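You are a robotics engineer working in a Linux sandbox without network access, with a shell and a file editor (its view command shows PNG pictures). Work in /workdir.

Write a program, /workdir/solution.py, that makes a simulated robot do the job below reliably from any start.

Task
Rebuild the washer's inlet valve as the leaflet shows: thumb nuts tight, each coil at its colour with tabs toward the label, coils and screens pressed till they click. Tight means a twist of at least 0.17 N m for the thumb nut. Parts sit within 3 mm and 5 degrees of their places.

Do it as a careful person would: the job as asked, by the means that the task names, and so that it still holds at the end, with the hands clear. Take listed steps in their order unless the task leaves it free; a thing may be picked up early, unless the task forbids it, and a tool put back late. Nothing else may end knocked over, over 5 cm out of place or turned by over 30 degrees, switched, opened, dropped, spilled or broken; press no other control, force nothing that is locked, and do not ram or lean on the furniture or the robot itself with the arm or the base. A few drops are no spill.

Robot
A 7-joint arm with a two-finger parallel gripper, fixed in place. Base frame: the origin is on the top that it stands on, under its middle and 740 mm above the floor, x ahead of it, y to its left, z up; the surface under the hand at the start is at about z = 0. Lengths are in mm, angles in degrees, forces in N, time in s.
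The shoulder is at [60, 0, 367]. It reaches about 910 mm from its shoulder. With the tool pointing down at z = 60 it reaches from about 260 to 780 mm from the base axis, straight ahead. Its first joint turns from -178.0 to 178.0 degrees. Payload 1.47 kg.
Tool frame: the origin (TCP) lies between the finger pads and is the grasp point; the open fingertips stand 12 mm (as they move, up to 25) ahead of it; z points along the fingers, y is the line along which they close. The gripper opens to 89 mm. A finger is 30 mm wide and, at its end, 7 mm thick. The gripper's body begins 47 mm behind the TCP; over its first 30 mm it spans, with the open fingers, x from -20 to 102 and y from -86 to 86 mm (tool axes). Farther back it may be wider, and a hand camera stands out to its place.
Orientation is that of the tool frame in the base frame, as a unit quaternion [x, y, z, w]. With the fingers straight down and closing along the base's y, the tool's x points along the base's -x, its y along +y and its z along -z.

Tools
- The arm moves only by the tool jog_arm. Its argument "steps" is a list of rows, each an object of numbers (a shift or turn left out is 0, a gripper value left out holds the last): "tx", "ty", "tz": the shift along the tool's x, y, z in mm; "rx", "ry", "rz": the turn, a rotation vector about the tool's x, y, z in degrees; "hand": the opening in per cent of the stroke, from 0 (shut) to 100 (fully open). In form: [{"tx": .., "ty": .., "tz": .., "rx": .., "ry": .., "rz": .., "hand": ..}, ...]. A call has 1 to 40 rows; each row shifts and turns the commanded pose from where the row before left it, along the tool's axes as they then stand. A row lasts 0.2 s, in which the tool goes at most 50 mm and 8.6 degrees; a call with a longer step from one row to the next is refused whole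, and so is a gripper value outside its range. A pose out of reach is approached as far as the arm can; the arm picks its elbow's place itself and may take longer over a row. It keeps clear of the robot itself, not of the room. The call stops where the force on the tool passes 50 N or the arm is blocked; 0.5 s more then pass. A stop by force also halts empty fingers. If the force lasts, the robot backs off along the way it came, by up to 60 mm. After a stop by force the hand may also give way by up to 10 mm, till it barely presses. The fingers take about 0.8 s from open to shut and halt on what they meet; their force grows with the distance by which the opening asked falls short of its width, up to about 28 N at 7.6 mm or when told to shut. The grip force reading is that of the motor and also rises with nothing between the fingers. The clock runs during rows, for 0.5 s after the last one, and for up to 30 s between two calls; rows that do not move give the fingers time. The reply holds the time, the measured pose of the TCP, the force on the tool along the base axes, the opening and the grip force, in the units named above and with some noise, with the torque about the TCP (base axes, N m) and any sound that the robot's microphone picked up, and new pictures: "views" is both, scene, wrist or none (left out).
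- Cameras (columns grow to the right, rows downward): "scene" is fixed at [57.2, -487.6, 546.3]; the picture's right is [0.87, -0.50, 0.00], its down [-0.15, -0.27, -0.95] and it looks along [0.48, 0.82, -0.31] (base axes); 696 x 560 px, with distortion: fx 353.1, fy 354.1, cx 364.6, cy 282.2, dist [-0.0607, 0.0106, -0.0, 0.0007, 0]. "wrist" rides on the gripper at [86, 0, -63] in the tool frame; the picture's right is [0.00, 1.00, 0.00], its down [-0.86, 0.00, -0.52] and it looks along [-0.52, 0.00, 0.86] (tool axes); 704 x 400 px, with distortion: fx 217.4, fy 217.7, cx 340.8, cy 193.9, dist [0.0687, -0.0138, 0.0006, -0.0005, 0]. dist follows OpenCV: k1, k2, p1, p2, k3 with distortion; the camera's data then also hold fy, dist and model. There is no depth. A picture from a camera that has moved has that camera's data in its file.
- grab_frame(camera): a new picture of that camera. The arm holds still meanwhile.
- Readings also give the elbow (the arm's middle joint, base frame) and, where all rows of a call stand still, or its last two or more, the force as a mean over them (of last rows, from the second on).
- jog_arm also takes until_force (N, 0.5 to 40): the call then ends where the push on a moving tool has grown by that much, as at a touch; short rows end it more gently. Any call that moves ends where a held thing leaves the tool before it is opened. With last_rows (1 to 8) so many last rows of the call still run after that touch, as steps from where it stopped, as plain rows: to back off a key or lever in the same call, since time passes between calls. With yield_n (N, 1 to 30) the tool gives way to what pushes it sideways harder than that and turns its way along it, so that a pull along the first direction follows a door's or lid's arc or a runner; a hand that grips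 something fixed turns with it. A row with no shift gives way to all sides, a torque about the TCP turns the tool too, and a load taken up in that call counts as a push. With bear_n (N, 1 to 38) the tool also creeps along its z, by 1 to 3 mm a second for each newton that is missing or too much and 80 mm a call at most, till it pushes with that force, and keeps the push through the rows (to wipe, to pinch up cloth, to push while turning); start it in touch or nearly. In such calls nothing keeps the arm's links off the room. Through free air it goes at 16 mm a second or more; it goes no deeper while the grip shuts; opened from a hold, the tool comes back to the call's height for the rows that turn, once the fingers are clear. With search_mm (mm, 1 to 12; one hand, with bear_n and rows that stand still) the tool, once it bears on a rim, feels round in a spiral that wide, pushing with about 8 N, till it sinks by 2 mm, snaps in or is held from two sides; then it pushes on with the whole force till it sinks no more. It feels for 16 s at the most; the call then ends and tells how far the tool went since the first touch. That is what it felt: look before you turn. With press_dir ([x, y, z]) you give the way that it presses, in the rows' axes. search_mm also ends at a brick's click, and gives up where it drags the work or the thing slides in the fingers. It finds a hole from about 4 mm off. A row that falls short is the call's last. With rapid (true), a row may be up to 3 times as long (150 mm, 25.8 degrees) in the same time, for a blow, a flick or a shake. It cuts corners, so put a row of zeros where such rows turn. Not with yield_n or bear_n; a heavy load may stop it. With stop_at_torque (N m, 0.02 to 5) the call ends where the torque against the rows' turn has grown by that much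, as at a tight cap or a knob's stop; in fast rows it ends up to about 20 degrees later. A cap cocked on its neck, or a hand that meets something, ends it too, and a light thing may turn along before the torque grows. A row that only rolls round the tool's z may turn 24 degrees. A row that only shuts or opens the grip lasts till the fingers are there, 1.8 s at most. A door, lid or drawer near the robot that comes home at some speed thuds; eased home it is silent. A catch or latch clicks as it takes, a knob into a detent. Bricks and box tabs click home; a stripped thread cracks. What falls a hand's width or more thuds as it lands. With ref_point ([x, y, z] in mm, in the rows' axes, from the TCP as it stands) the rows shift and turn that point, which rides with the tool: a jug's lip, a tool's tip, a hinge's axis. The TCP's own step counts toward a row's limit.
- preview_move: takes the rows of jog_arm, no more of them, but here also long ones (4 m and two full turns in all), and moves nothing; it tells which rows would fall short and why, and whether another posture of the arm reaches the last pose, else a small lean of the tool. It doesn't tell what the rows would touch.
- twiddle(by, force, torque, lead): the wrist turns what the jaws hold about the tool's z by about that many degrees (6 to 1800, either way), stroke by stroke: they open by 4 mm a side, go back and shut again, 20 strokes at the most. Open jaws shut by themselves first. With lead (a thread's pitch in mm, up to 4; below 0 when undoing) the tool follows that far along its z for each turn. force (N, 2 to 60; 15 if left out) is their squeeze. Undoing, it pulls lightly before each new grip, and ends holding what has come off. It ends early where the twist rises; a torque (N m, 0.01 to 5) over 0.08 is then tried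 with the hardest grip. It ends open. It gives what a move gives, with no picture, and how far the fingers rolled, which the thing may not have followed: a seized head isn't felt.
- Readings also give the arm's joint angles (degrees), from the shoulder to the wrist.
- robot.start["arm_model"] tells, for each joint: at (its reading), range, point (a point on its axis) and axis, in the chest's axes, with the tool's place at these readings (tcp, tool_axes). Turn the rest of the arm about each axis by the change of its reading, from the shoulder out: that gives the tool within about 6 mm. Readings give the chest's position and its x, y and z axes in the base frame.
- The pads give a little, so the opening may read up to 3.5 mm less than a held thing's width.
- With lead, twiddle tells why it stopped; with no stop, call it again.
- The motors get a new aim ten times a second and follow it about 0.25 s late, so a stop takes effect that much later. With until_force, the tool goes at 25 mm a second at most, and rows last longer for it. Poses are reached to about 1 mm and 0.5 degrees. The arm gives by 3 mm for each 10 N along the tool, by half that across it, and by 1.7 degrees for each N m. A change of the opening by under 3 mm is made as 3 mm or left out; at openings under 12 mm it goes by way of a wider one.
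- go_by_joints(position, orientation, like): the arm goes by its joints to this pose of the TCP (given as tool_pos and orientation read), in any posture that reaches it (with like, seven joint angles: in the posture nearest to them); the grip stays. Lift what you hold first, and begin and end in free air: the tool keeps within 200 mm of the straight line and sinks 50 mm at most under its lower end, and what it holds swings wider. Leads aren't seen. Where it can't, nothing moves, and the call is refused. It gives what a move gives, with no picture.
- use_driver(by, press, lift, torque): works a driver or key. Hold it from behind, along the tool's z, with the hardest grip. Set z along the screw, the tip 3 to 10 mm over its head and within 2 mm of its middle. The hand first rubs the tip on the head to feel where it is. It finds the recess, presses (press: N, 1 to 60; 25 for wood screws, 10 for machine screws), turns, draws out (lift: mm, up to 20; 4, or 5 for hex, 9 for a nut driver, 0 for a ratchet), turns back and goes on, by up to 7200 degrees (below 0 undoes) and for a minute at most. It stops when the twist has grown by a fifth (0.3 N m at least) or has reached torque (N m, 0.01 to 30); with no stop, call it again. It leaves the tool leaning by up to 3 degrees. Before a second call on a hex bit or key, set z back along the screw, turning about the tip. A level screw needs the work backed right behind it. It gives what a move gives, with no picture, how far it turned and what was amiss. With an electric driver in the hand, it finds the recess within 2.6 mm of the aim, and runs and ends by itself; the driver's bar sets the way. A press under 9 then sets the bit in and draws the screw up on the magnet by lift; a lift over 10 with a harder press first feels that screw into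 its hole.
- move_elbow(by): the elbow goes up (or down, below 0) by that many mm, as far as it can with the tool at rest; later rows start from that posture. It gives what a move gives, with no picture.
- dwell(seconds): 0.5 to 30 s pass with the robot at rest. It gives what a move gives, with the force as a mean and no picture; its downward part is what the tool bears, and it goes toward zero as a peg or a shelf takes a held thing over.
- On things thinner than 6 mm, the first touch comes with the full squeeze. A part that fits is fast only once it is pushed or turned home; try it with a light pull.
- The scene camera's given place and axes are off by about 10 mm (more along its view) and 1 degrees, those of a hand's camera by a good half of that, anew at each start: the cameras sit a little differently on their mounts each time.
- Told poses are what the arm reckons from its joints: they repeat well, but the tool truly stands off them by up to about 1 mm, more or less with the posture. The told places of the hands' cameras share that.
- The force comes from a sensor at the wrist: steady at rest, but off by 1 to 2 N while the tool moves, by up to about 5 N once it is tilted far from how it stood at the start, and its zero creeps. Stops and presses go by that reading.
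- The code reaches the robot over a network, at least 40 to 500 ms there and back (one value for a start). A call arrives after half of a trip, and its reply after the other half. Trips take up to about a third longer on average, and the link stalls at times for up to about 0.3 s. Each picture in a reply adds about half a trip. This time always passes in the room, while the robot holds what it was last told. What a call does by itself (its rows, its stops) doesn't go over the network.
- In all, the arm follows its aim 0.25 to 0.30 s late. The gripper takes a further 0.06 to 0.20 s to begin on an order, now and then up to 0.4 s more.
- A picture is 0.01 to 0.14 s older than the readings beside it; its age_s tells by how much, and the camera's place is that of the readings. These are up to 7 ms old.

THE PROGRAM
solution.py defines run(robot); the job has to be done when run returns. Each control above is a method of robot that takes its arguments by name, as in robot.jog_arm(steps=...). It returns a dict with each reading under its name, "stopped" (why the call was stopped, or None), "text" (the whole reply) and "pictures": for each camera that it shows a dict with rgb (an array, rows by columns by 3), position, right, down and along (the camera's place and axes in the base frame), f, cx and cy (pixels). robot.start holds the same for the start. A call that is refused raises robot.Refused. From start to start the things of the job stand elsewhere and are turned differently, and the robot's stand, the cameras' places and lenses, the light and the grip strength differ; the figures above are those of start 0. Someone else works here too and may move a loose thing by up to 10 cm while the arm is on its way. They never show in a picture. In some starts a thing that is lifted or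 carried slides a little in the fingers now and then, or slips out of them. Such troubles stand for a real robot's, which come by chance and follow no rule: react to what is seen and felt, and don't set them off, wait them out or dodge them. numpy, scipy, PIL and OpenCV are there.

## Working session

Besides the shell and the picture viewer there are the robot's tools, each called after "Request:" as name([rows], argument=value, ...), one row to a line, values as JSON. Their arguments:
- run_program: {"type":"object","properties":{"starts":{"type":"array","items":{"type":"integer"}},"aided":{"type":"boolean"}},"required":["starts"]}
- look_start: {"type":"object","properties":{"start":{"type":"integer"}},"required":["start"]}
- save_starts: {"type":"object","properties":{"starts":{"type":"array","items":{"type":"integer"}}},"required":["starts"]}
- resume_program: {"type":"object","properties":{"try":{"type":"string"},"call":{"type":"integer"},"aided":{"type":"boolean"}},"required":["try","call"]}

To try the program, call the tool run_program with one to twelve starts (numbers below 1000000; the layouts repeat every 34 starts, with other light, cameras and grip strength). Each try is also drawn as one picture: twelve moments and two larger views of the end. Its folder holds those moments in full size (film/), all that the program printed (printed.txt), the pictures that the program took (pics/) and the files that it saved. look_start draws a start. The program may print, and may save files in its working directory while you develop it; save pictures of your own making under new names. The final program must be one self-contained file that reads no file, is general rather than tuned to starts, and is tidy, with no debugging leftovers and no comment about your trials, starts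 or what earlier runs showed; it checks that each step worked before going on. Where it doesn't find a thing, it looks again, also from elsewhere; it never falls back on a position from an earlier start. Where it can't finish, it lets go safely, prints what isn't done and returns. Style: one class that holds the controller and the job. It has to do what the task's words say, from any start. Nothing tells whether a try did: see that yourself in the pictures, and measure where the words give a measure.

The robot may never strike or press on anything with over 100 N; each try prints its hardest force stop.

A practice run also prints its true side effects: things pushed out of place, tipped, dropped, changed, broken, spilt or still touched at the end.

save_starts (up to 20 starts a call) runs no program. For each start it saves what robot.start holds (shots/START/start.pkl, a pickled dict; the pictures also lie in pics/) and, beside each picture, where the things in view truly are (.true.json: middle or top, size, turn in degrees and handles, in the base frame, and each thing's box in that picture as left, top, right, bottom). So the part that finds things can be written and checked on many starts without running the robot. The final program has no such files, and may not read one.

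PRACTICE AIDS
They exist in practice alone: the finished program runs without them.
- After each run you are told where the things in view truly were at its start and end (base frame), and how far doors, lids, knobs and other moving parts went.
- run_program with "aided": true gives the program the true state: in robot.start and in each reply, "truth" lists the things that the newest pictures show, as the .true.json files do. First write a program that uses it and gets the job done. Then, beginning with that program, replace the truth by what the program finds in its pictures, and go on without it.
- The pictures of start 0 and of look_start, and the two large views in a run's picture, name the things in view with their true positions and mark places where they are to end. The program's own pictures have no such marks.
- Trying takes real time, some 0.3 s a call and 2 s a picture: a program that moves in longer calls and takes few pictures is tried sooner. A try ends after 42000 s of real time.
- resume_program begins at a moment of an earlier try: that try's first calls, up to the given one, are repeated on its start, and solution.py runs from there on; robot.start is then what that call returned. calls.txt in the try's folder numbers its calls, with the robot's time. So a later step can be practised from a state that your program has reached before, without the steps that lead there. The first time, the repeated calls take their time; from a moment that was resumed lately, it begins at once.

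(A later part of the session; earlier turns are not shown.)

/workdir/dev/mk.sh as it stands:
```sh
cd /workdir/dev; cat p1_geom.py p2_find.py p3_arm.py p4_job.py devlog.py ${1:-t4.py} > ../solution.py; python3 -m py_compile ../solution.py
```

```bash
cd /workdir/dev && cat p2_find.py p3_arm.py
```

```text
# --------------------------------------------------------------------------- finding things

def has_tint(colours, tint, saturation=0.0):
    """Which pixels of an image have that tint."""
    hue, chroma, value = np.moveaxis(cv2.cvtColor(np.float32(colours) / 255, cv2.COLOR_RGB2HSV), -1, 0)
    if tint == "white":
        return (chroma < 0.24) & (value > 0.3)
    if tint == "black":
        return chroma * value < 0.16
    middle, width, least = TINTS[tint]
    glare = (value > 0.85) & (chroma < 0.3) & (tint == "brass")
    return (np.abs(wrap(hue - middle)) < width) & (chroma > max(least, saturation)) | glare


def tint_shares(view, thing, others=()):
    """For each of a thing's tints, the share of its visible surface that shows it."""
    shape, matches = SHAPES[thing.kind], {}
    angles = np.radians(np.arange(15, 360, 30))
    for solid in (solid for solid in shape if solid.tint):
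        ring = np.c_[np.cos(angles), np.sin(angles)]
        ring /= 1 if solid.round else np.abs(ring).max(1)[:, None]
        points = np.vstack([np.c_[ring * r, 0 * angles + z] for r, z in ((0.75, 1), (1, 0), (0.75, -1))])
        points = (solid.low + solid.high + points * (solid.high - solid.low)) / 2
        points = points[~hidden(shape, points, (view.p - thing.p) @ thing.R, -0.25)] @ thing.R.T + thing.p
        points = points[unobstructed(view, points, others)]
        if len(points):
            found = has_tint(sample(view.rgb, project(view, points)[None]), solid.tint)[0]
            matches.setdefault(solid.tint, []).extend(found)
    return [np.mean(found) for found in matches.values()]


def likeness(view, thing, others=()):
    """How well a thing's edges and tints match the picture (about 0 to 1)."""
    return edge_score(view, thing, others) * 2 * min([0.5] + tint_shares(view, thing, others))


def blobs(view, tint, level):
    """The middles of the well saturated patches of a tint, taken to lie at that height."""
    _, _, stats, middles = cv2.connectedComponentsWithStats(np.uint8(has_tint(view.rgb, tint, 0.27)))
    directions = rays(view, middles)[1:][stats[1:, cv2.CC_STAT_AREA] > 8]
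    return [view.p + ray * (level - view.p[2]) / ray[2] for ray in directions if ray[2] < -0.3]


def sight_axes(view, point):
    """Axes whose z is the line of sight to a point."""
    along = (point - view.p) / norm(point - view.p)
    right = np.cross(view.R[:, 1], along)
    right /= norm(right)
    return np.array([right, np.cross(along, right), along]).T


def match_valve(view, guess, span, yaw_span, fitted=(), others=()):
    """The valve fitted to a picture, searched for within span of a guess, and its score."""
    def around(valve):
        return [placed(part, valve.p, valve.R) for part in fitted] + list(others)

    axes, step = sight_axes(view, guess.p), max(1.5, norm(guess.p - view.p) / 110)
    for shifts, yaws in ((grid(spread(span, step), spread(span, step), spread(span, 3 * step)), spread(yaw_span, 2)),
                         (grid(spread(1, 0.5), spread(1, 0.5), spread(2, 1)) * step, spread(1, 1))):
        guess = best_shift(view, [spun(guess, Z * yaw) for yaw in yaws], shifts @ axes.T, around(guess), 5.0)
    seen = fit([view], guess, [5, 5, 5], [0.3, 0.3, 2], around(guess), reaches=(2.5, 2, 1.5, 1.25, 1))
    return seen, edge_score(view, seen, around(seen))


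def detect_valve(view, level, fitted=(), others=()):
    """The likeliest valve in a picture and its score, starting from the red and blue on its label."""
    guesses = []
    for red, blue in product(blobs(view, "red", level + LABEL_Z), blobs(view, "blue", level + LABEL_Z)):
        for red_x, blue_x in permutations(CUPS, 2):
            scale = abs(blue_x - red_x) / max(norm(blue - red), 1)
            if abs(scale - 1) < 0.15:
                R = turn(Z * heading((blue - red) * (blue_x - red_x)))
                guesses.append(Thing("valve", (red + blue) / 2 - R @ [(red_x + blue_x) / 2, LABEL_Y, LABEL_Z], R))
    return max((match_valve(view, guess, 16, 4, fitted, others) for guess in guesses),
               key=lambda match: match[1], default=(None, 0.0))


def in_full_view(view, thing, others=()):
    """Whether most of a thing lies in the picture and is hidden by nothing."""
    points = grid(*np.linspace(*bounds(thing.kind), 5)[1:4].T) @ thing.R.T + thing.p
    return unobstructed(view, points, others).mean() > 0.7


def detect(view, kind, centre, radius, others=()):
    """Upright parts of a kind that may stand within radius of centre, at its height, with their likeness."""
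    tile, peaks, found = grid(spread(15, 1.5), spread(15, 1.5), [0]), [], []
    spots = centre + grid(spread(radius, 30), spread(radius, 30), [0])
    for spot in spots[(norm(spots - centre) <= radius + 15) & in_picture(view, project(view, spots), 12)]:
        scores = edge_scores(view, Thing(kind + " core", spot, np.eye(3)), tile)
        peak = Thing(kind, spot + tile[scores.argmax()], np.eye(3))
        if scores.max() > 0.3 and max(tint_shares(view, peak)[:1], default=1) > 0.25:
            peaks.append((scores.max(), peak))
    ways = HANDLING[kind].ways
    for _, peak in sorted(peaks, key=lambda item: -item[0])[:12]:
        for yaws in np.arange(0, 360 / ways, 6 / ways).reshape(4, -1) if ways else [[0]]:
            part = best_shift(view, [spun(peak, Z * yaw) for yaw in yaws], grid(spread(1, 1), spread(1, 1), [0]))
            part = fit([view], part, [2, 2, 0], [0, 0, 3 * (ways > 0)], others, reaches=(2, 1.5))
            if in_full_view(view, part, others):
                found.append((likeness(view, part, others), part))
    return found


def stereo_points(first, *shifted):
    """Points on the edges in a picture, placed by pictures from beside it that look the same way."""
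    rows, columns = np.nonzero(cv2.Canny(np.uint8(first.rgb), 20, 45))
    found = []
    for pixels in np.array_split(np.c_[columns, rows][::len(rows) // 14000 + 1, None], 20):
        points, cost = first.p + rays(first, pixels)[:, None] / np.linspace(1e-5, 1 / 170, 120)[:, None], 0
        for view in shifted:
            seen = project(view, points)
            for offset in grid(spread(3, 1.5), spread(3, 1.5)):
                cost += np.abs(sample(view.rgb, seen + offset) - sample(first.rgb, pixels + offset)) @ np.ones(3)
        best = cost.argmin(1)
        rival = np.where(np.abs(np.arange(cost.shape[1]) - best[:, None]) > 4, cost, np.inf).min(1)
        found.append(points[np.arange(len(points)), best][cost.min(1) < 0.7 * rival])
    return np.vstack(found)


# --------------------------------------------------------------------------- the robot

WRIST = [cylinder(50, -300, -85), box(-21, 21, -66, 66, -85, -48), box(62, 104, -20, 20, -125, -46)]
PLATFORM = [box(-135, 135, -130, 215, 60, 109)]
CARRY_HEIGHT = 150.0
THREAD_PITCH, NUT_TORQUE = 0.8, 0.24


class ValveBuilder:
    """Drives the arm and rebuilds the valve."""

    def __init__(self, robot):
        self.robot = robot
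        self.clicked = False
        self.note(robot.start)
        self.aim_p, self.aim_R = self.p, self.R
        model, chest = robot.start["arm_model"], np.array(robot.start["chest position"], float)
        self.joint_zero, self.joint_range = np.array(model["at"]), np.array(model["range"])
        self.joint_points, self.joint_axes = np.array(model["point"]) + chest, np.array(model["axis"])
        self.zero_p, self.zero_R = np.array(model["tcp"]) + chest, np.array(model["tool_axes"]).T
        self.shoulder = self.joint_points[0]
        camera = robot.start["pictures"]["wrist"]
        self.camera_at, self.camera_along = (camera["position"] - self.p) @ self.R, camera["along"] @ self.R
        self.mount, self.gains = np.zeros(6), np.ones(3)
        self.valve = None
        self.tall = np.zeros((0, 3))
        # Parts: lying about, as they stood when taken, as last known before they went missing, and on the valve.
        self.loose, self.taken, self.missed, self.fitted = [], [], [], []
        self.held = None

    # ----------------------------------------------------------------------- kinematics

    def forward(self, joints):
        """The tool's pose and the joints' points and axes at these joint angles."""
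        R, p, points, axes = np.eye(3), np.zeros(3), [], []
        for point, axis, angle in zip(self.joint_points, self.joint_axes, joints - self.joint_zero):
            points.append(R @ point + p)
            axes.append(R @ axis)
            spin = turn(axis * angle)
            p, R = p + R @ (point - spin @ point), R @ spin
        return R @ self.zero_p + p, R @ self.zero_R, np.array(points), np.array(axes)

    def posture(self, p, R, margin=1.0):
        """Joint angles for a pose with the elbow straight up, or None if it's beyond easy reach."""
        joints = np.array([heading(p - 247 * R[:, 2] - self.shoulder), 10, 0, 115, 0, 55, 0])
        joints[6] = wrap(heading(self.forward(joints)[1][:, 1]) - heading(R[:, 1]))
        free = [0, 1, 3, 4, 5, 6]
        for _ in range(40):
            now_p, now_R, points, axes = self.forward(joints)
            error = np.r_[p - now_p, 200 * cv2.Rodrigues(R @ now_R.T)[0].ravel()]
            if norm(error) < 0.3:
                joints[6] = wrap(joints[6])
                room = np.minimum(joints - self.joint_range[:, 0], self.joint_range[:, 1] - joints)
                return joints if room.min() > margin and joints[3] > 39 + margin else None
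            slopes = np.vstack([np.cross(axes, now_p - points).T, 200 * axes.T])[:, free]
            step = np.degrees(np.linalg.solve(slopes.T @ slopes + 50 * np.eye(6), slopes.T @ error))
            joints[free] += step * min(1, 20 / np.abs(step).max())
        return None

    # ----------------------------------------------------------------------- moving

    def note(self, reply):
        self.reply = reply
        self.p, self.R = np.array(reply["tool_pos"], float), Rotation.from_quat(reply["orientation"]).as_matrix()
        self.opening = reply["gripper_width"]
        self.clicked |= bool(re.search("snap|click", str(reply.get("heard"))))
        return reply

    def rows_to(self, p, R, step, turn_step=8.0):
        shift, spin = p - self.aim_p, turn_of(self.aim_R.T @ R)
        count = int(max(1, np.ceil(norm(shift) / step), np.ceil(norm(spin) / turn_step)))
        rows = [np.r_[shift @ (self.aim_R @ turn(spin * i / count)), spin] / count for i in range(count)]
        return [dict(zip(("tx", "ty", "tz", "rx", "ry", "rz"), map(float, row))) for row in rows]

    def glide(self, p, R=None, step=30.0, settle=0, **options):
        """Moves the tool in a straight line; says whether it got there without a stop."""
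        R = self.aim_R if R is None else R
        rows = self.rows_to(p, R, step) + [{}] * settle
        for first in range(0, len(rows), 40):
            reply = self.note(self.robot.jog_arm(steps=rows[first:first + 40], **options))
            if "on the row's line" in str(reply["stopped"]):
                way = (p - self.aim_p) / max(norm(p - self.aim_p), 1e-6)
                self.aim_p = self.aim_p + way * (way @ (self.p - self.aim_p))
                self.adopt_pose(1.5, 0.7)
                return False
            if reply["stopped"] or "out of reach" in reply["text"]:
                self.adopt_pose()
                return False
        self.aim_p, self.aim_R = p, R
        return True

    def adopt_pose(self, shift=0.0, angle=0.0):
        """Takes the measured pose as the commanded one where they differ by more than this."""
        if norm(self.p - self.aim_p) > shift:
            self.aim_p = self.p
        if norm(turn_of(self.aim_R.T @ self.R)) > angle:
            self.aim_R = self.R

    def swing(self, p, R):
        """Goes through free air to a pose, elbow up; says whether it got there."""
        joints = self.posture(p, R)
        if joints is None:
            return False
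        try:
            self.note(self.robot.go_by_joints(position=p.tolist(), like=joints.tolist(),
                                              orientation=Rotation.from_matrix(R).as_quat().tolist()))
        except self.robot.Refused:
            return False
        self.aim_p, self.aim_R = p, R
        self.adopt_pose(4, 2)
        return not self.reply["stopped"] and norm(self.p - p) < 4

    def set_opening(self, width):
        self.note(self.robot.jog_arm(steps=[{"hand": float(np.clip(width / 0.89, 0, 100))}]))

    def rest(self):
        self.note(self.robot.dwell(seconds=0.5))

    # ----------------------------------------------------------------------- keeping clear

    def on_valve(self, seat):
        return placed(seat, self.valve.p, self.valve.R)

    def assembly(self):
        """The valve and the parts that are on it."""
        return [self.valve] + [self.on_valve(seat) for seat in self.fitted]

    def in_hand(self):
        """The held part where it now is, as a list of none or one."""
        return [placed(self.held, self.p, self.R)] if self.held else []

    def obstacles(self):
        """Points on all that the hand must miss, each with a berth to give it."""
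        groups = [(self.tall, 22), (outline(PLATFORM, self.p, 2)[0], 3)]
        for thing in self.loose + (self.assembly() if self.valve else []):
            groups.append((outline(SHAPES[thing.kind], 1e3 * X, 3)[0] @ thing.R.T + thing.p, 0))
        return np.vstack([np.c_[points, np.full(len(points), berth)] for points, berth in groups])

    @staticmethod
    def clearance(obstacles, p, R, opening, load=()):
        """How far the hand at this pose stays from the obstacles, up to 60 mm."""
        local = (obstacles[:, :3] - p) @ R
        near = (norm(local[:, :2]) < 200) & (local[:, 2] < 130)
        gaps = distance(hand_shape(opening) + WRIST + list(load), local[near]) - obstacles[near, 3]
        return gaps.min(initial=60.0)

    def route(self, p, R):
        """Where to leave and where to arrive for a swing to a pose: as low as has room all the way."""
        obstacles, load, best = self.obstacles(), [], (-np.inf, None)
        if self.held:
            corners = grid(*np.transpose(bounds(self.held.kind))) @ self.held.R.T + self.held.p
            load = [Solid(False, corners.min(0), corners.max(0), None)]
        for height in CARRY_HEIGHT + np.array([0, 40, 90, 150, 220, 290]) + (self.valve.p[2] if self.valve else 0):
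            ends = [(at - axes[:, 2] * min(0, at[2] - height) / axes[2, 2], axes)
                    for at, axes in ((self.aim_p, self.aim_R), (p, R))]
            first, last = (self.posture(*end) for end in ends)
            if last is None:
                continue
            way = np.linspace(self.reply["joint angles"] if first is None else first, last, 16)
            room = [self.clearance(obstacles, *self.forward(joints)[:2], self.opening, load) for joints in way]
            if min(room) > 15:
                return ends[0][0], ends[1][0]
            best = max(best, (min(room), (ends[0][0], ends[1][0])), key=lambda item: item[0])
        return best[1] if best[0] > 0 else None

    def travel(self, p, R):
        """Backs out along the tool, swings over and comes in along the tool; says whether it got there."""
        ends = self.route(p, R) if self.posture(p, R) is not None else None
        if ends is None or (norm(ends[0] - self.aim_p) > 1 and not self.glide(ends[0])):
            return False
        return self.swing(ends[1], R) and (norm(p - ends[1]) < 0.1 or self.glide(p, step=20))

    # ----------------------------------------------------------------------- looking

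    def look(self):
        """A wrist picture, taken once the arm is still."""
        self.note(self.robot.jog_arm(steps=[{}], views="wrist"))
        view = make_view(self.reply["pictures"]["wrist"], self.mount, self.gains)
        view.cover = [(hand_shape(self.opening), self.p, self.R)]
        return view

    def views_of(self, target, stances):
        """Pictures of target from those stances (range, roll, lean) that have room; roll 0 faces the robot."""
        for range_, roll, lean in stances:
            R = tool_axes(heading(self.shoulder - target) + roll, lean)
            p = target - R @ (self.camera_at + range_ * self.camera_along)
            if self.clearance(self.obstacles(), p, R, self.opening) > 16 and self.travel(p, R):
                yield self.look()

    def spot_valve(self):
        """Looks down from high up, farther and farther to both sides, till the valve is seen."""
        start = heading(self.p - self.shoulder)
        self.glide(np.r_[self.aim_p[:2], 400], step=45)
        for reach, bearing in product((450, 600, 300), (0, -30, 30, -65, 65, -100, 100, -140, 140)):
            target = self.shoulder * [1, 1, 0] + turn(Z * (start + bearing)) @ X * reach
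            for view in self.views_of(target, [(500, 0, -22)]):
                valve, score = detect_valve(view, 0)
                log('spot', valve, score)
                if score > 0.42:
                    self.valve = valve
                    return
        raise RuntimeError("the valve is nowhere to be seen")

    def stereo_sets(self):
        """Pictures from high over the valve in four directions, each with two more from a step aside."""
        sets = []
        for view in self.views_of(self.valve.p, [(520, roll, -22) for roll in (135, 45, -45, -135)]):
            sets.append([view])
            origin = self.aim_p
            for axis in view.R.T[:2]:
                self.glide(origin + 50 * axis * np.sign(axis @ (self.shoulder - origin)))
                sets[-1].append(self.look())
        if len(sets) < 2:
            raise RuntimeError("the valve's surroundings can't be seen")
        return sets

    def map_surroundings(self, sets):
        """Finds what stands tall around the valve: points on which two sets of pictures agree."""
        for view in sum(sets, []):
            remount(view, self.mount)
        clouds, agreed = [], []
        for views in sets:
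            points = stereo_points(*views)
            offsets = points - self.valve.p
            clouds.append(points[(offsets[:, 2] > 60) & (offsets[:, 2] < 330) & (norm(offsets[:, :2]) > 110)
                                 & (distance(PLATFORM, points) > 40)])
        for i, points in enumerate(clouds):
            rest = cKDTree(np.vstack(clouds[:i] + clouds[i + 1:]))
            agreed.append(points[rest.query_ball_point(points, 35, return_length=True) > 8])
        self.tall = np.vstack(agreed)
        log('tall', len(sets), len(self.tall))

    def calibrate(self):
        """Views the valve from several sides to find both its place and the camera's true seat."""
        sightings = []

        def misfit(x):
            errors, R = [x[:3] / 10, x[3:6] / 0.6, x[9:11] / 0.08], turn(x[9:] * [1, 1, 0]) @ turn(Z * x[11])
            for each, seen in sightings:
                remount(each, x[:6])
                seen = placed(seen, each.p, each.R)
                errors += [(seen.p + 40 * seen.R[:, 2] - x[6:9] - 40 * R[:, 2]) / 0.25, turn_of(seen.R @ R.T) / 0.12]
            return np.concatenate(errors)

        stances = [(190, 0, -10), (160, 100, 0), (160, 130, -25), (160, 20, 5), (160, -70, -25), (160, -110, 0),
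                   (180, -40, 0), (180, 60, -15), (200, 150, -10), (200, -150, -10), (220, 50, 0), (220, 0, -30)]
        for view in self.views_of(self.valve.p + 45 * Z, stances):
            valve, score = match_valve(view, self.valve, 30 if len(sightings) < 3 else 12, 2)
            log('match', score, valve)
            if score < 0.45:
                continue
            valve = fit([view], valve, [5, 5, 5], [1, 1, 2], reaches=(2.5, 2, 1.5, 1.25, 1))
            sightings.append((view, relative(valve, view.p, view.R)))
            solved = least_squares(misfit, np.r_[self.mount, valve.p, 0, 0, heading(valve.R[:, 0])],
                                   loss="soft_l1", f_scale=2)
            self.mount, self.valve = solved.x[:6], Thing("valve", solved.x[6:9], turn(Z * solved.x[11]))
            log('calib', edge_score(view, valve), self.mount, self.valve.p, solved.x[9:], np.abs(solved.fun).max())
            if np.abs(solved.fun).max() > 8:
                sightings.pop(int(np.abs(solved.fun[8:]).argmax() // 6))
            elif len(sightings) >= 6:
                break
        if len(sightings) < 4:
            raise RuntimeError("the valve can't be seen well enough from close by")
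```

```bash
cd /workdir/dev && cat p4_job.py devlog.py t4.py
```

```text
    def read_label(self):
        """The colour that the label gives each of the three places. Its paper sets the white balance."""
        paper = grid(spread(58, 1), LABEL_Y - 10 + spread(2, 1), [LABEL_Z])[None]
        patches = np.array([grid(x + spread(12, 3), LABEL_Y + spread(3, 1.5), [LABEL_Z]) for x in CUPS])
        for view in self.views_of(self.valve.p, product((230, 300), (0, 70, -70, 140), (-25,))):
            white, colours = (sample(view.rgb, project(view, points @ self.valve.R.T + self.valve.p))
                              for points in (paper, patches))
            white = np.percentile(white[0], 80, axis=0) + 1
            shares = {colour: has_tint(colours * white.mean() / white, colour, 0.22).mean(1) for colour in COLOURS}
            log('label', white, shares)
            for order in permutations(COLOURS):
                if min(shares[colour][i] for i, colour in enumerate(order)) > 0.5:
                    self.gains = white.mean() / white
                    return order
        raise RuntimeError("the label can't be read")

    def watch_valve(self, view, guess=None):
        """Brings the valve's place up to date from a picture; says whether it shows there."""
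        valve, score = match_valve(view, guess or self.valve, 6, 2, self.fitted, self.in_hand())
        if score > 0.5:
            level = Thing("valve", np.r_[valve.p[:2], self.valve.p[2]], turn(Z * heading(valve.R[:, 0])))
            others = [placed(part, level.p, level.R) for part in self.fitted] + self.in_hand()
            was = self.valve  # dev
            self.valve = fit([view], level, [2, 2, 0], [0, 0, 1], others)
            log('valve', score, self.valve.p - was.p, turn_of(self.valve.R @ was.R.T)[2])
        return score > 0.5

    def regain_valve(self):
        """Looks for the valve around where it last was."""
        for view in self.views_of(self.valve.p, product((280, 380), (0, 70, -70), (-22,))):
            if self.watch_valve(view) or self.watch_valve(view, detect_valve(view, self.valve.p[2], self.fitted)[0]):
                return
        raise RuntimeError("the valve can't be found again")

    # ----------------------------------------------------------------------- finding parts

    def candidates(self, view, kinds, centre, radius):
        """The loose parts of these kinds that a picture seems to show around centre, likeliest first."""
        found, kept = [], []
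        for kind in kinds:
            level = self.valve.p[2] + HANDLING[kind].tray_z
            found += detect(view, kind, np.r_[centre[:2], level], radius, self.assembly() + self.in_hand())
        for score, part in sorted(found, key=lambda item: -item[0] - 0.3 * (HANDLING[item[1].kind].ways > 0)):
            beside_tall = norm((self.tall - part.p)[:, :2]).min(initial=99) < 25
            if score > 0.4 and not beside_tall and not any(overlap(part, other) for other in kept + [self.valve]):
                kept.append(part)
                log('   cand', score, part)
        return kept

    def take_stock(self, centre, roll=0):
        """Looks around centre from close by and brings the list of loose parts up to date."""
        centre = np.r_[centre[:2], self.valve.p[2]]
        for view in self.views_of(centre, product((250, 330), (roll, 0, 50, -50), (-20, -30, -5, 10))):
            fresh = self.candidates(view, HANDLING, centre, 170)
            self.loose = fresh + [part for part in self.loose if not any(overlap(part, new) for new in fresh) and (
                norm(part.p - centre) > 150 or not in_full_view(view, part) or overlap(part, self.valve))]
            return

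    def places_to_search(self, kind):
        """Where a part may be: where one was missed, where one shows from high up, then all round the valve."""
        yield from (part.p for part in self.missed[::-1] if part.kind == kind)
        for view in self.views_of(self.valve.p, [(450, roll, -22) for roll in (90, -90, 0)]):
            yield from (part.p for part in self.candidates(view, [kind], self.valve.p, 480)[:3])
        for radius, bearing in product((220, 400), range(0, 360, 45)):
            yield self.valve.p + turn(Z * bearing) @ X * radius

    def find(self, kind):
        """A loose part of that kind."""
        places, rolls = self.places_to_search(kind), cycle((0, 40, -40))
        while not (known := [part for part in self.loose if part.kind == kind]):
            place = next(places, None)
            if place is None:
                raise LookupError(f"no {kind} is to be found")
            self.take_stock(place, next(rolls))
        return min(known, key=lambda part: norm(part.p - self.valve.p))

    # ----------------------------------------------------------------------- planning grips

    @staticmethod
    def grip_point(part, R, offset=0.0):
        """Where the TCP goes to grip a standing part, offset from the pads' middle toward their low corners."""
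        handling, low_side = HANDLING[part.kind], -np.sign(R[2, 0]) * R[:, 0]
        corner_drop = min(9.5, 15 - offset) * abs(R[2, 0] / R[2, 2])
        tips = part.p + part.R[:, 2] * (handling.grip_z + corner_drop) - offset * low_side
        return tips - R[:, 2] * tip_reach(handling.width)

    def ranked(self, poses, opening):
        """Those of the poses (p, R, handicap) that have room and are in reach, the roomy and upright ones first."""
        obstacles, costs = self.obstacles(), []
        for p, R, handicap in poses:
            room = self.clearance(obstacles, p, R, opening)
            roll = abs(wrap(heading(R[:, 1]) - 90 - heading(self.shoulder - p)))
            cost = handicap + angle_between(R[:, 2], -Z) + 0.03 * roll + 0.7 * max(0, 10 - room)
            costs.append(cost if room > 0 else np.inf)
        for i in np.argsort(costs):
            p, R, _ = poses[i]
            if costs[i] < np.inf and all(self.posture(p - back * R[:, 2], R, 4) is not None for back in (0, 90, 130)):
                yield p, R

    def placings(self, held, place):
        """The tool's poses that put a part, held like this, just over a place."""
        ways = HANDLING[place.kind].ways or 12
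        axes = [place.R @ turn(Z * 360 * i / ways) @ held.R.T for i in range(ways)]
        return self.ranked([(place.p + 8 * Z - R @ held.p, R, 0) for R in axes], HANDLING[place.kind].width + 10)

    def grips(self, part, seat):
        """The tool's poses that grip a part so that it can then be seated."""
        handling = HANDLING[part.kind]
        yaws = heading(part.R[:, 0]) + np.array([0, 180]) if handling.ways else \
            heading(self.shoulder - part.p) + spread(140, 20)
        poses = []
        for yaw, lean in product(yaws, spread(27, 3)):
            R = tool_axes(yaw, lean)
            poses.append((self.grip_point(part, R, 9 * (part.kind in FLANGED and abs(lean) > 7)), R, 0))
        for p, R in self.ranked(poses, handling.width + 16):
            if next(self.placings(relative(part, p, R), self.on_valve(seat)), None):
                yield p, R

    # ----------------------------------------------------------------------- picking

    def approach(self, part, grips):
        """Brings the open hand to 45 mm from one of the grips; gives the part's place in that grip."""
        for p, R in islice(grips, 0, 24, 3):
            log('grip', p, heading(R[:, 1]) - 90, R[:, 2])
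            if self.travel(p - 110 * R[:, 2], R):
                self.set_opening(HANDLING[part.kind].width + 16)
                in_reach = "fall short" not in self.robot.preview_move(steps=self.rows_to(p, R, 15))["text"]
                if in_reach and self.glide(p - 45 * R[:, 2], step=20):
                    return relative(part, p, R)
        raise RuntimeError(f"the hand can't get at the {part.kind}")

    def confirm(self, view, part):
        """The part as a picture from close by shows it; a part that stands otherwise needs a new approach."""
        others = self.loose + self.assembly()
        score, seen = max(detect(view, part.kind, part.p, 0, others), key=lambda item: item[0], default=(0, None))
        log('sight', score, seen)
        if score < 0.36:
            self.missed.append(part)
            raise RuntimeError(f"the {part.kind} isn't where it was")
        if abs(wrap(turn_of(seen.R @ part.R.T)[2] * HANDLING[part.kind].ways)) > 20:
            self.loose.append(seen)
            return None
        return seen if seen.R[:, 0] @ part.R[:, 0] > 0 else spun(seen, 180 * Z)

    def refine(self, views, part):
        """A standing part fitted to those of the pictures that show it well."""
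        others, turn_play, good = self.loose + self.assembly(), [0, 0, 3 * (HANDLING[part.kind].ways > 0)], []
        for view in views:
            seen = best_shift(view, [part], grid(spread(3, 0.7), spread(3, 0.7), [0]), others)
            good += [view] * (edge_score(view, seen, others) > 0.35)
        return fit(good, part, [5, 5, 5 * (len(good) > 1)], turn_play, others, reaches=(4, 3, 2, 1.5, 1.25))

    def pick(self, seat):
        """Takes up a part for a seat, looking at it thrice on the way down."""
        handling, part = HANDLING[seat.kind], None
        while part is None:
            known = self.find(seat.kind)
            self.loose = [other for other in self.loose if other is not known]
            grip = self.approach(known, self.grips(known, seat))
            views = [self.look()]
            part = self.confirm(views[0], known)
        hover = 2.5 * (part.kind in FLANGED)
        for back in (18, hover, hover):
            R = part.R @ grip.R.T
            goal = part.p - R @ (grip.p + back * Z)
            if not self.glide(goal, R, step=5, until_force=5) and norm(self.p - goal) > 2.5:
                raise RuntimeError(f"something is in the way to the {part.kind}")
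            if len(views) < 3:
                views.append(self.look())
                part = self.refine(views, part)
                log('sighted', part); truth(part.kind, part.p)
        if hover:
            self.set_opening(handling.width + 5)
            self.glide(self.aim_p - 7 * Z, step=0.7, until_force=3)
            part = part._replace(p=np.r_[part.p[:2], placed(grip, self.p, self.R).p[2]])
            part = fit(views[1:2], part, [3, 3, 0], [0, 0, 0], reaches=(4, 3, 2, 1.5))
            log('touched', part)
        self.set_opening(handling.width - 9)
        held = relative(part, self.p, self.R)
        self.held = held._replace(p=held.p * [1, 0, 1])
        self.taken.append(part)
        self.check_grip()
        if not self.withdraw(max(20, handling.entry + 5)):
            raise RuntimeError(f"the {part.kind} doesn't come free")

    def check_grip(self):
        """Makes sure that the fingers still hold what they took."""
        if self.held and abs(self.opening - HANDLING[self.held.kind].width) > 3.5:
            self.missed += self.in_hand()
            self.held = None
            raise RuntimeError(f"the {self.missed[-1].kind} isn't in the fingers")

    def withdraw(self, length):
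        """Draws the hand back gently, straight up with a part that is on the valve; says whether it came free."""
        way = Z if any(overlap(part, self.valve) for part in self.in_hand()) else -self.aim_R[:, 2]
        free = self.glide(self.aim_p + length * way, step=5, until_force=7)
        self.check_grip()
        return free

    def release(self):
        self.set_opening(self.opening + 10)
        self.held = None
        self.withdraw(30)

    def carry(self, poses, rise):
        """Takes the held part to so far over one of the poses; says whether it got there."""
        for p, R in islice(poses, 3):
            arrived = self.travel(p + rise * Z, R)
            self.check_grip()
            if arrived:
                return True
        return False

    def set_down(self):
        """Stands the held part on a free place from which one like it was taken."""
        for place in self.taken:
            if place.kind == self.held.kind and not any(overlap(place, other) for other in self.loose + [self.valve]):
                if self.carry(self.placings(self.held, place), 40):
                    self.glide(self.aim_p - 55 * Z, step=2.5, until_force=4)
                    self.loose.append(place)
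                    log('set down', place)
                    return self.release()
        raise RuntimeError(f"there is no place to put the {self.held.kind} down")

    # ----------------------------------------------------------------------- seating

    def watch_held(self, view):
        """Finds whether a part that shows well between the fingers has slid in them."""
        was = self.in_hand()[0]
        guesses = [spun(was, self.R[:, 1] * angle) for angle in spread(20, 4)]
        slid = best_shift(view, guesses, grid(spread(8, 1), [0], spread(8, 1)) @ self.R.T)
        slid = fit([view], slid, [3, 0.3, 3], [0.2, 5, 0.2], axes=self.R)
        kept = fit([view], was, [0.5, 0.3, 0], [0.2, 0.3, 0.2], axes=self.R)
        log('held', *[(edge_score(view, t), (t.p - was.p) @ self.R, turn_of(t.R @ was.R.T) @ self.R) for t in (kept, slid)], edge_score(view, was)); truth(was.kind, was.p)
        if HANDLING[was.kind].width > 20 and edge_score(view, slid) > edge_score(view, kept) + 0.08:
            self.held = relative(slid, self.p, self.R)
            log('SLID')

    def seat_pose(self, seat):
        """The tool's pose, turned as little as may be, that has the held part on its seat."""
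        seat, now, ways = self.on_valve(seat), self.aim_R @ self.held.R, HANDLING[seat.kind].ways
        off = turn_of(now @ seat.R.T)[2]
        R = turn(Z * (off - (wrap(off * ways) / ways if ways else 0))) @ seat.R @ self.held.R.T
        return seat.p - R @ self.held.p, R

    def line_up(self, seat):
        """Brings the held part just over its seat, going by pictures of both."""
        arrived = False
        for _ in range(6):
            if not arrived and not self.carry(self.placings(self.held, self.on_valve(seat)), 100 - seat.p[2]):
                break
            view = self.look()
            self.check_grip()
            self.watch_held(view)
            if not (arrived := self.watch_valve(view)):
                self.regain_valve()
                continue
            p, R = self.seat_pose(seat)
            p += (HANDLING[seat.kind].entry + 10) * Z
            close = norm(p - self.p) < 2
            arrived = self.glide(p, R, step=5, until_force=6)
            self.check_grip()
            if arrived and close:
                return
        raise RuntimeError(f"the {seat.kind} can't be brought over its seat")

    def lower(self, seat, force, aside=0 * X):
        """Lowers the held part till it meets that force."""
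        p, R = self.seat_pose(seat)
        self.glide(p + aside - (2.5 + 0.4 * force) * Z, R, step=1.5, until_force=force)
        log('lower', force, self.p - p, self.reply['force'], self.reply.get('heard'))
        self.check_grip()

    def feel_round(self):
        """Lets the held part feel for the opening on whose rim it stands."""
        self.note(self.robot.jog_arm(steps=[{}] * 3, bear_n=6, search_mm=3, press_dir=(-Z @ self.R).tolist()))
        self.adopt_pose()
        self.check_grip()

    def insert(self, seat):
        """Puts the held part into its seat. A diaphragm, which cocks if dragged, is tried at spot after spot."""
        def inside():
            log('height', self.p[2] - self.seat_pose(seat)[0][2])
            return self.p[2] - self.seat_pose(seat)[0][2] < HANDLING[seat.kind].inside

        self.clicked = False
        self.line_up(seat)
        self.lower(seat, 4)
        for bearing in (0, 180, 60, 240, 120, 300) if seat.kind == "diaphragm" else (None, None):
            if inside():
                return
            if bearing is None:
                self.feel_round()
                log('search')
            else:
                aside = turn(Z * bearing) @ X * 1.8
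                self.glide(self.seat_pose(seat)[0] + aside + 12 * Z, step=2, until_force=6)
                self.lower(seat, 4, aside)
        if not inside():
            raise RuntimeError(f"the {seat.kind} doesn't go in")

    def press(self, seat):
        """Presses the held part, harder each time, till it clicks."""
        for force in (20, 30, 38, 40):
            if not self.clicked:
                self.lower(seat, force)
        self.glide(np.r_[self.aim_p[:2], self.p[2]], step=3)
        if not self.clicked:
            raise RuntimeError(f"the {seat.kind} doesn't click")

    def tighten(self, seat):
        """Runs the nut that stands on its stud down till it is tight."""
        p, obstacles = self.grip_point(self.on_valve(seat), tool_axes(0)) + 5.5 * Z, self.obstacles()
        facing, rolled = heading(self.shoulder - p), 0

        def merit(roll):
            room = [self.clearance(obstacles, p + 10 * Z, tool_axes(facing + roll - swept), 31)
                    for swept in range(0, 211, 15)]
            return min(*room, 4) - 0.01 * abs(roll - 80)

        R = tool_axes(facing + max(range(0, 161, 20), key=merit))
        if not (self.travel(p + 30 * Z, R) and self.glide(p, step=4, until_force=4)):
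            raise RuntimeError("the hand can't get at the thumb nut")
        for _ in range(5):
            reply = self.note(self.robot.twiddle(by=1080, lead=THREAD_PITCH, torque=NUT_TORQUE, force=15))
            log('twiddle', reply['stopped'], reply.get('fingers rolled'), self.p - p, reply.get('heard'))
            self.adopt_pose()
            rolled += reply.get("fingers rolled", 0)
            if "torque asked" in str(reply["stopped"]):
                return self.withdraw(30)
        raise RuntimeError("the thumb nut doesn't come tight")

    def seen_on_seat(self, view, seat):
        """Whether a picture shows the part on its seat."""
        part, ways = self.on_valve(seat), HANDLING[seat.kind].ways
        others = [self.valve] + [self.on_valve(other) for other in self.fitted if other is not seat]
        seen = fit([view], part, [2, 2, 2], [3, 3, 3 * (ways > 0)], others[1:])
        shift, spin = norm(middle_of(seen) - middle_of(part)), norm(turn_of(seen.R @ part.R.T))
        log('seat', seat.kind, edge_score(view, seen, others[1:]), tint_shares(view, seen, others[1:]), shift, spin); truth(seat.kind, part.p)
        return edge_score(view, seen, others[1:]) > 0.33 and shift < 3 and spin < 5

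    def is_seated(self, seat):
        """Whether the part is seen on its seat, from here or else from another side."""
        elsewhere = self.views_of(self.on_valve(seat).p, product((170,), (0, 70, -70), (-20,)))
        return any(self.seen_on_seat(view, seat) for view in chain([self.look()], elsewhere))

    # ----------------------------------------------------------------------- the job

    def install(self, seat):
        """Fetches a part and fits it."""
        self.pick(seat)
        self.insert(seat)
        if seat.kind in CLICKING:
            self.press(seat)
        self.release()
        if seat.kind == "thumb nut":
            self.tighten(seat)
        if not self.is_seated(seat):
            self.loose.append(self.on_valve(seat))
            raise RuntimeError(f"the {seat.kind} isn't on its seat")
        self.fitted.append(seat)

    def free_hand(self):
        """Draws back from a mishap and puts down what is held."""
        if not self.withdraw(45) and self.held:
            self.loose += self.in_hand()
            self.release()
        if self.held:
            self.set_down()

    def rebuild(self):
        self.spot_valve()
        sets = self.stereo_sets()
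        self.map_surroundings(sets)
        self.calibrate()
        self.map_surroundings(sets)
        places = [(kind, x, 0) for kind in ("diaphragm", "guide tube") for x in CUPS] + [("retainer plate", 0, 0)]
        places += [("thumb nut", x, 0) for x in STUDS] + [("screen", x, PORT_Y) for x in PORTS]
        places += [(colour + " coil", x, 0) for colour, x in zip(self.read_label(), CUPS)]
        self.experiment()  # dev
        for kind, x, y in places:
            seat = Thing(kind, np.array([x, y, HANDLING[kind].seat_z]), np.eye(3))
            for attempt in range(8):
                try:
                    log('=====', kind, x, time.process_time())
                    if attempt:
                        self.free_hand()
                        self.set_opening(89)
                        self.take_stock(self.p)
                    self.install(seat)
                    break
                except (RuntimeError, self.robot.Refused) as trouble:
                    log('TROUBLE', trouble); self.look()
            else:
                raise LookupError(kind)
        self.glide(self.aim_p + 100 * Z)

import pickle, time
_LOG = open('log.txt', 'w')
def _f(a):
    if isinstance(a, Thing): return f'<{a.kind} {_f(a.p)} t{angle_between(a.R[:,2],Z):.0f} yaw{heading(a.R[:,0]):.1f}>'
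    if isinstance(a, np.ndarray): return '[' + ' '.join(f'{x:.2f}' for x in a.ravel()) + ']'
    if isinstance(a, (float, np.floating)): return f'{a:.2f}'
    if isinstance(a, (list, tuple)) and a and not isinstance(a[0], (int,str)): return '(' + ', '.join(_f(x) for x in a) + ')'
    return str(a)
def log(*a):
    _LOG.write(f'#{Spy.n} ' + ' '.join(_f(x) for x in a) + '\n'); _LOG.flush()
class Spy:
    n = 0; job = None
    KNOWN = {'stopped','text','time_s','tool_pos','orientation','force','wrist_torque','gripper_width','finger_force','joint angles','elbow','chest position','chest axes','truth','pictures',"joints allow a turn about the tool's z of",'mean force'}
    def __init__(s, r):
        s.r = r; s.start = r.start; s.Refused = r.Refused; s.f = open('spy.txt', 'w'); s.truth = r.start.get('truth')
    def __getattr__(s, name):
        def call(**k):
            Spy.n += 1
            d = {a: b for a, b in k.items() if a not in ('steps', 'orientation', 'like', 'position')}
            if 'steps' in k:
                d['n'] = len(k['steps'])
                for key in ('tx','ty','tz','rx','ry','rz'):
                    v = sum(r.get(key, 0) for r in k['steps'])
                    if abs(v) > 0.005: d[key] = round(v, 2)
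                h = [round(r['hand']) for r in k['steps'] if 'hand' in r]
                if h: d['hand'] = h[-1]
            if 'position' in k: d['p'] = _f(np.array(k['position']))
            ds = ' '.join(f'{a}={b}' for a, b in d.items())
            try: rep = getattr(s.r, name)(**k)
            except s.r.Refused as x:
                s.f.write(f'#{Spy.n} {name} {ds} REFUSED {x}\n'); s.f.flush(); raise
            extra = {a: b for a, b in rep.items() if a not in s.KNOWN and not a.startswith('stopped in')}
            st = (rep.get('stopped') or '').replace("; the commanded pose now lies on the row's line, as far along as the tool got", '').replace('the force on the tool changed by as much as was asked', 'force')
            s.f.write(f"#{Spy.n} {rep.get('time_s')} {name} {ds} -> {rep.get('tool_pos')} F{rep.get('force')} T{rep.get('wrist_torque')} w{rep.get('gripper_width')} g{rep.get('finger_force')} {st} {extra or ''}" + (f" J{rep.get('joint angles')}" if name in ('go_by_joints','twiddle') else '') + '\n'); s.f.flush()
            if rep.get('pictures'):
                s.truth = rep.get('truth')
                j = Spy.job
                state = {a: [tuple(t) for t in getattr(j, a)] for a in ('loose', 'fitted')} if j else {}
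                if j: state.update(tall=j.tall.astype(np.float16), mount=j.mount, gains=j.gains, valve=j.valve and tuple(j.valve), held=j.held and tuple(j.held))
                pickle.dump((dict(rep), state), open(f'v{Spy.n:04d}.pkl', 'wb'))
            return rep
        return call
def truth(kind=None,p=None):
    T=[t for t in (Spy.me.truth or []) if kind is None or t['name'].endswith(kind)]
    if p is not None: T=sorted(T,key=lambda t:norm(t['centre']-p))[:1]
    if T: log('      TRUE',' | '.join(f"{t['name']} {t['centre']} y{t.get('yaw')} t{t.get('tilt')} {t.get('foot_top_z')}" for t in T))
ValveBuilder.experiment=lambda b:None
def run(robot):
    robot=Spy(robot); Spy.me=robot; b=ValveBuilder(robot); Spy.job=b
    pickle.dump(robot.start.get('truth'),open('truth0.pkl','wb'))
    try: b.rebuild()
    except LookupError as e:
        log('GAVE UP',e); print('GAVE UP',e)
        if type(e) is not LookupError: raise
```

```bash
cd /workdir/dev && sh mk.sh && cat seg.sh ed.py && ls ../runs | tail -20 && df -h /workdir | tail -1
```

```text
#!/bin/sh
# seg.sh run from to [spy]
f=/workdir/runs/$1/${4:-log}.txt
awk -v a=$2 -v b=$3 '{n=substr($1,2)+0} /^#/ && n>=a && n<=b' $f | grep -v " cand " | sed 's/z\[-\?0.00 -\?0.00 1.00\] //g' | cut -c1-${W:-190}
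def sub(f,a,b,n=1):
    s=open(f).read(); assert a in s,(f,a); open(f,'w').write(s.replace(a,b) if n==0 else s.replace(a,b,n))
def between(f,a,b,new):
    s=open(f).read(); i=s.index(a); j=s.index(b,i) if b else len(s); open(f,'w').write(s[:i]+new+s[j:])
012_start37
012_start41
012_start45
012_start48
012_start52
012_start56
012_start62
012_start64
013_start101
013_start102
013_start103
013_start104
013_start105
013_start106
013_start107
014_start3
015_start101
015_start3
016_start101
016_start3
/dev/vda        252G  4.4G   77G   6% /
```

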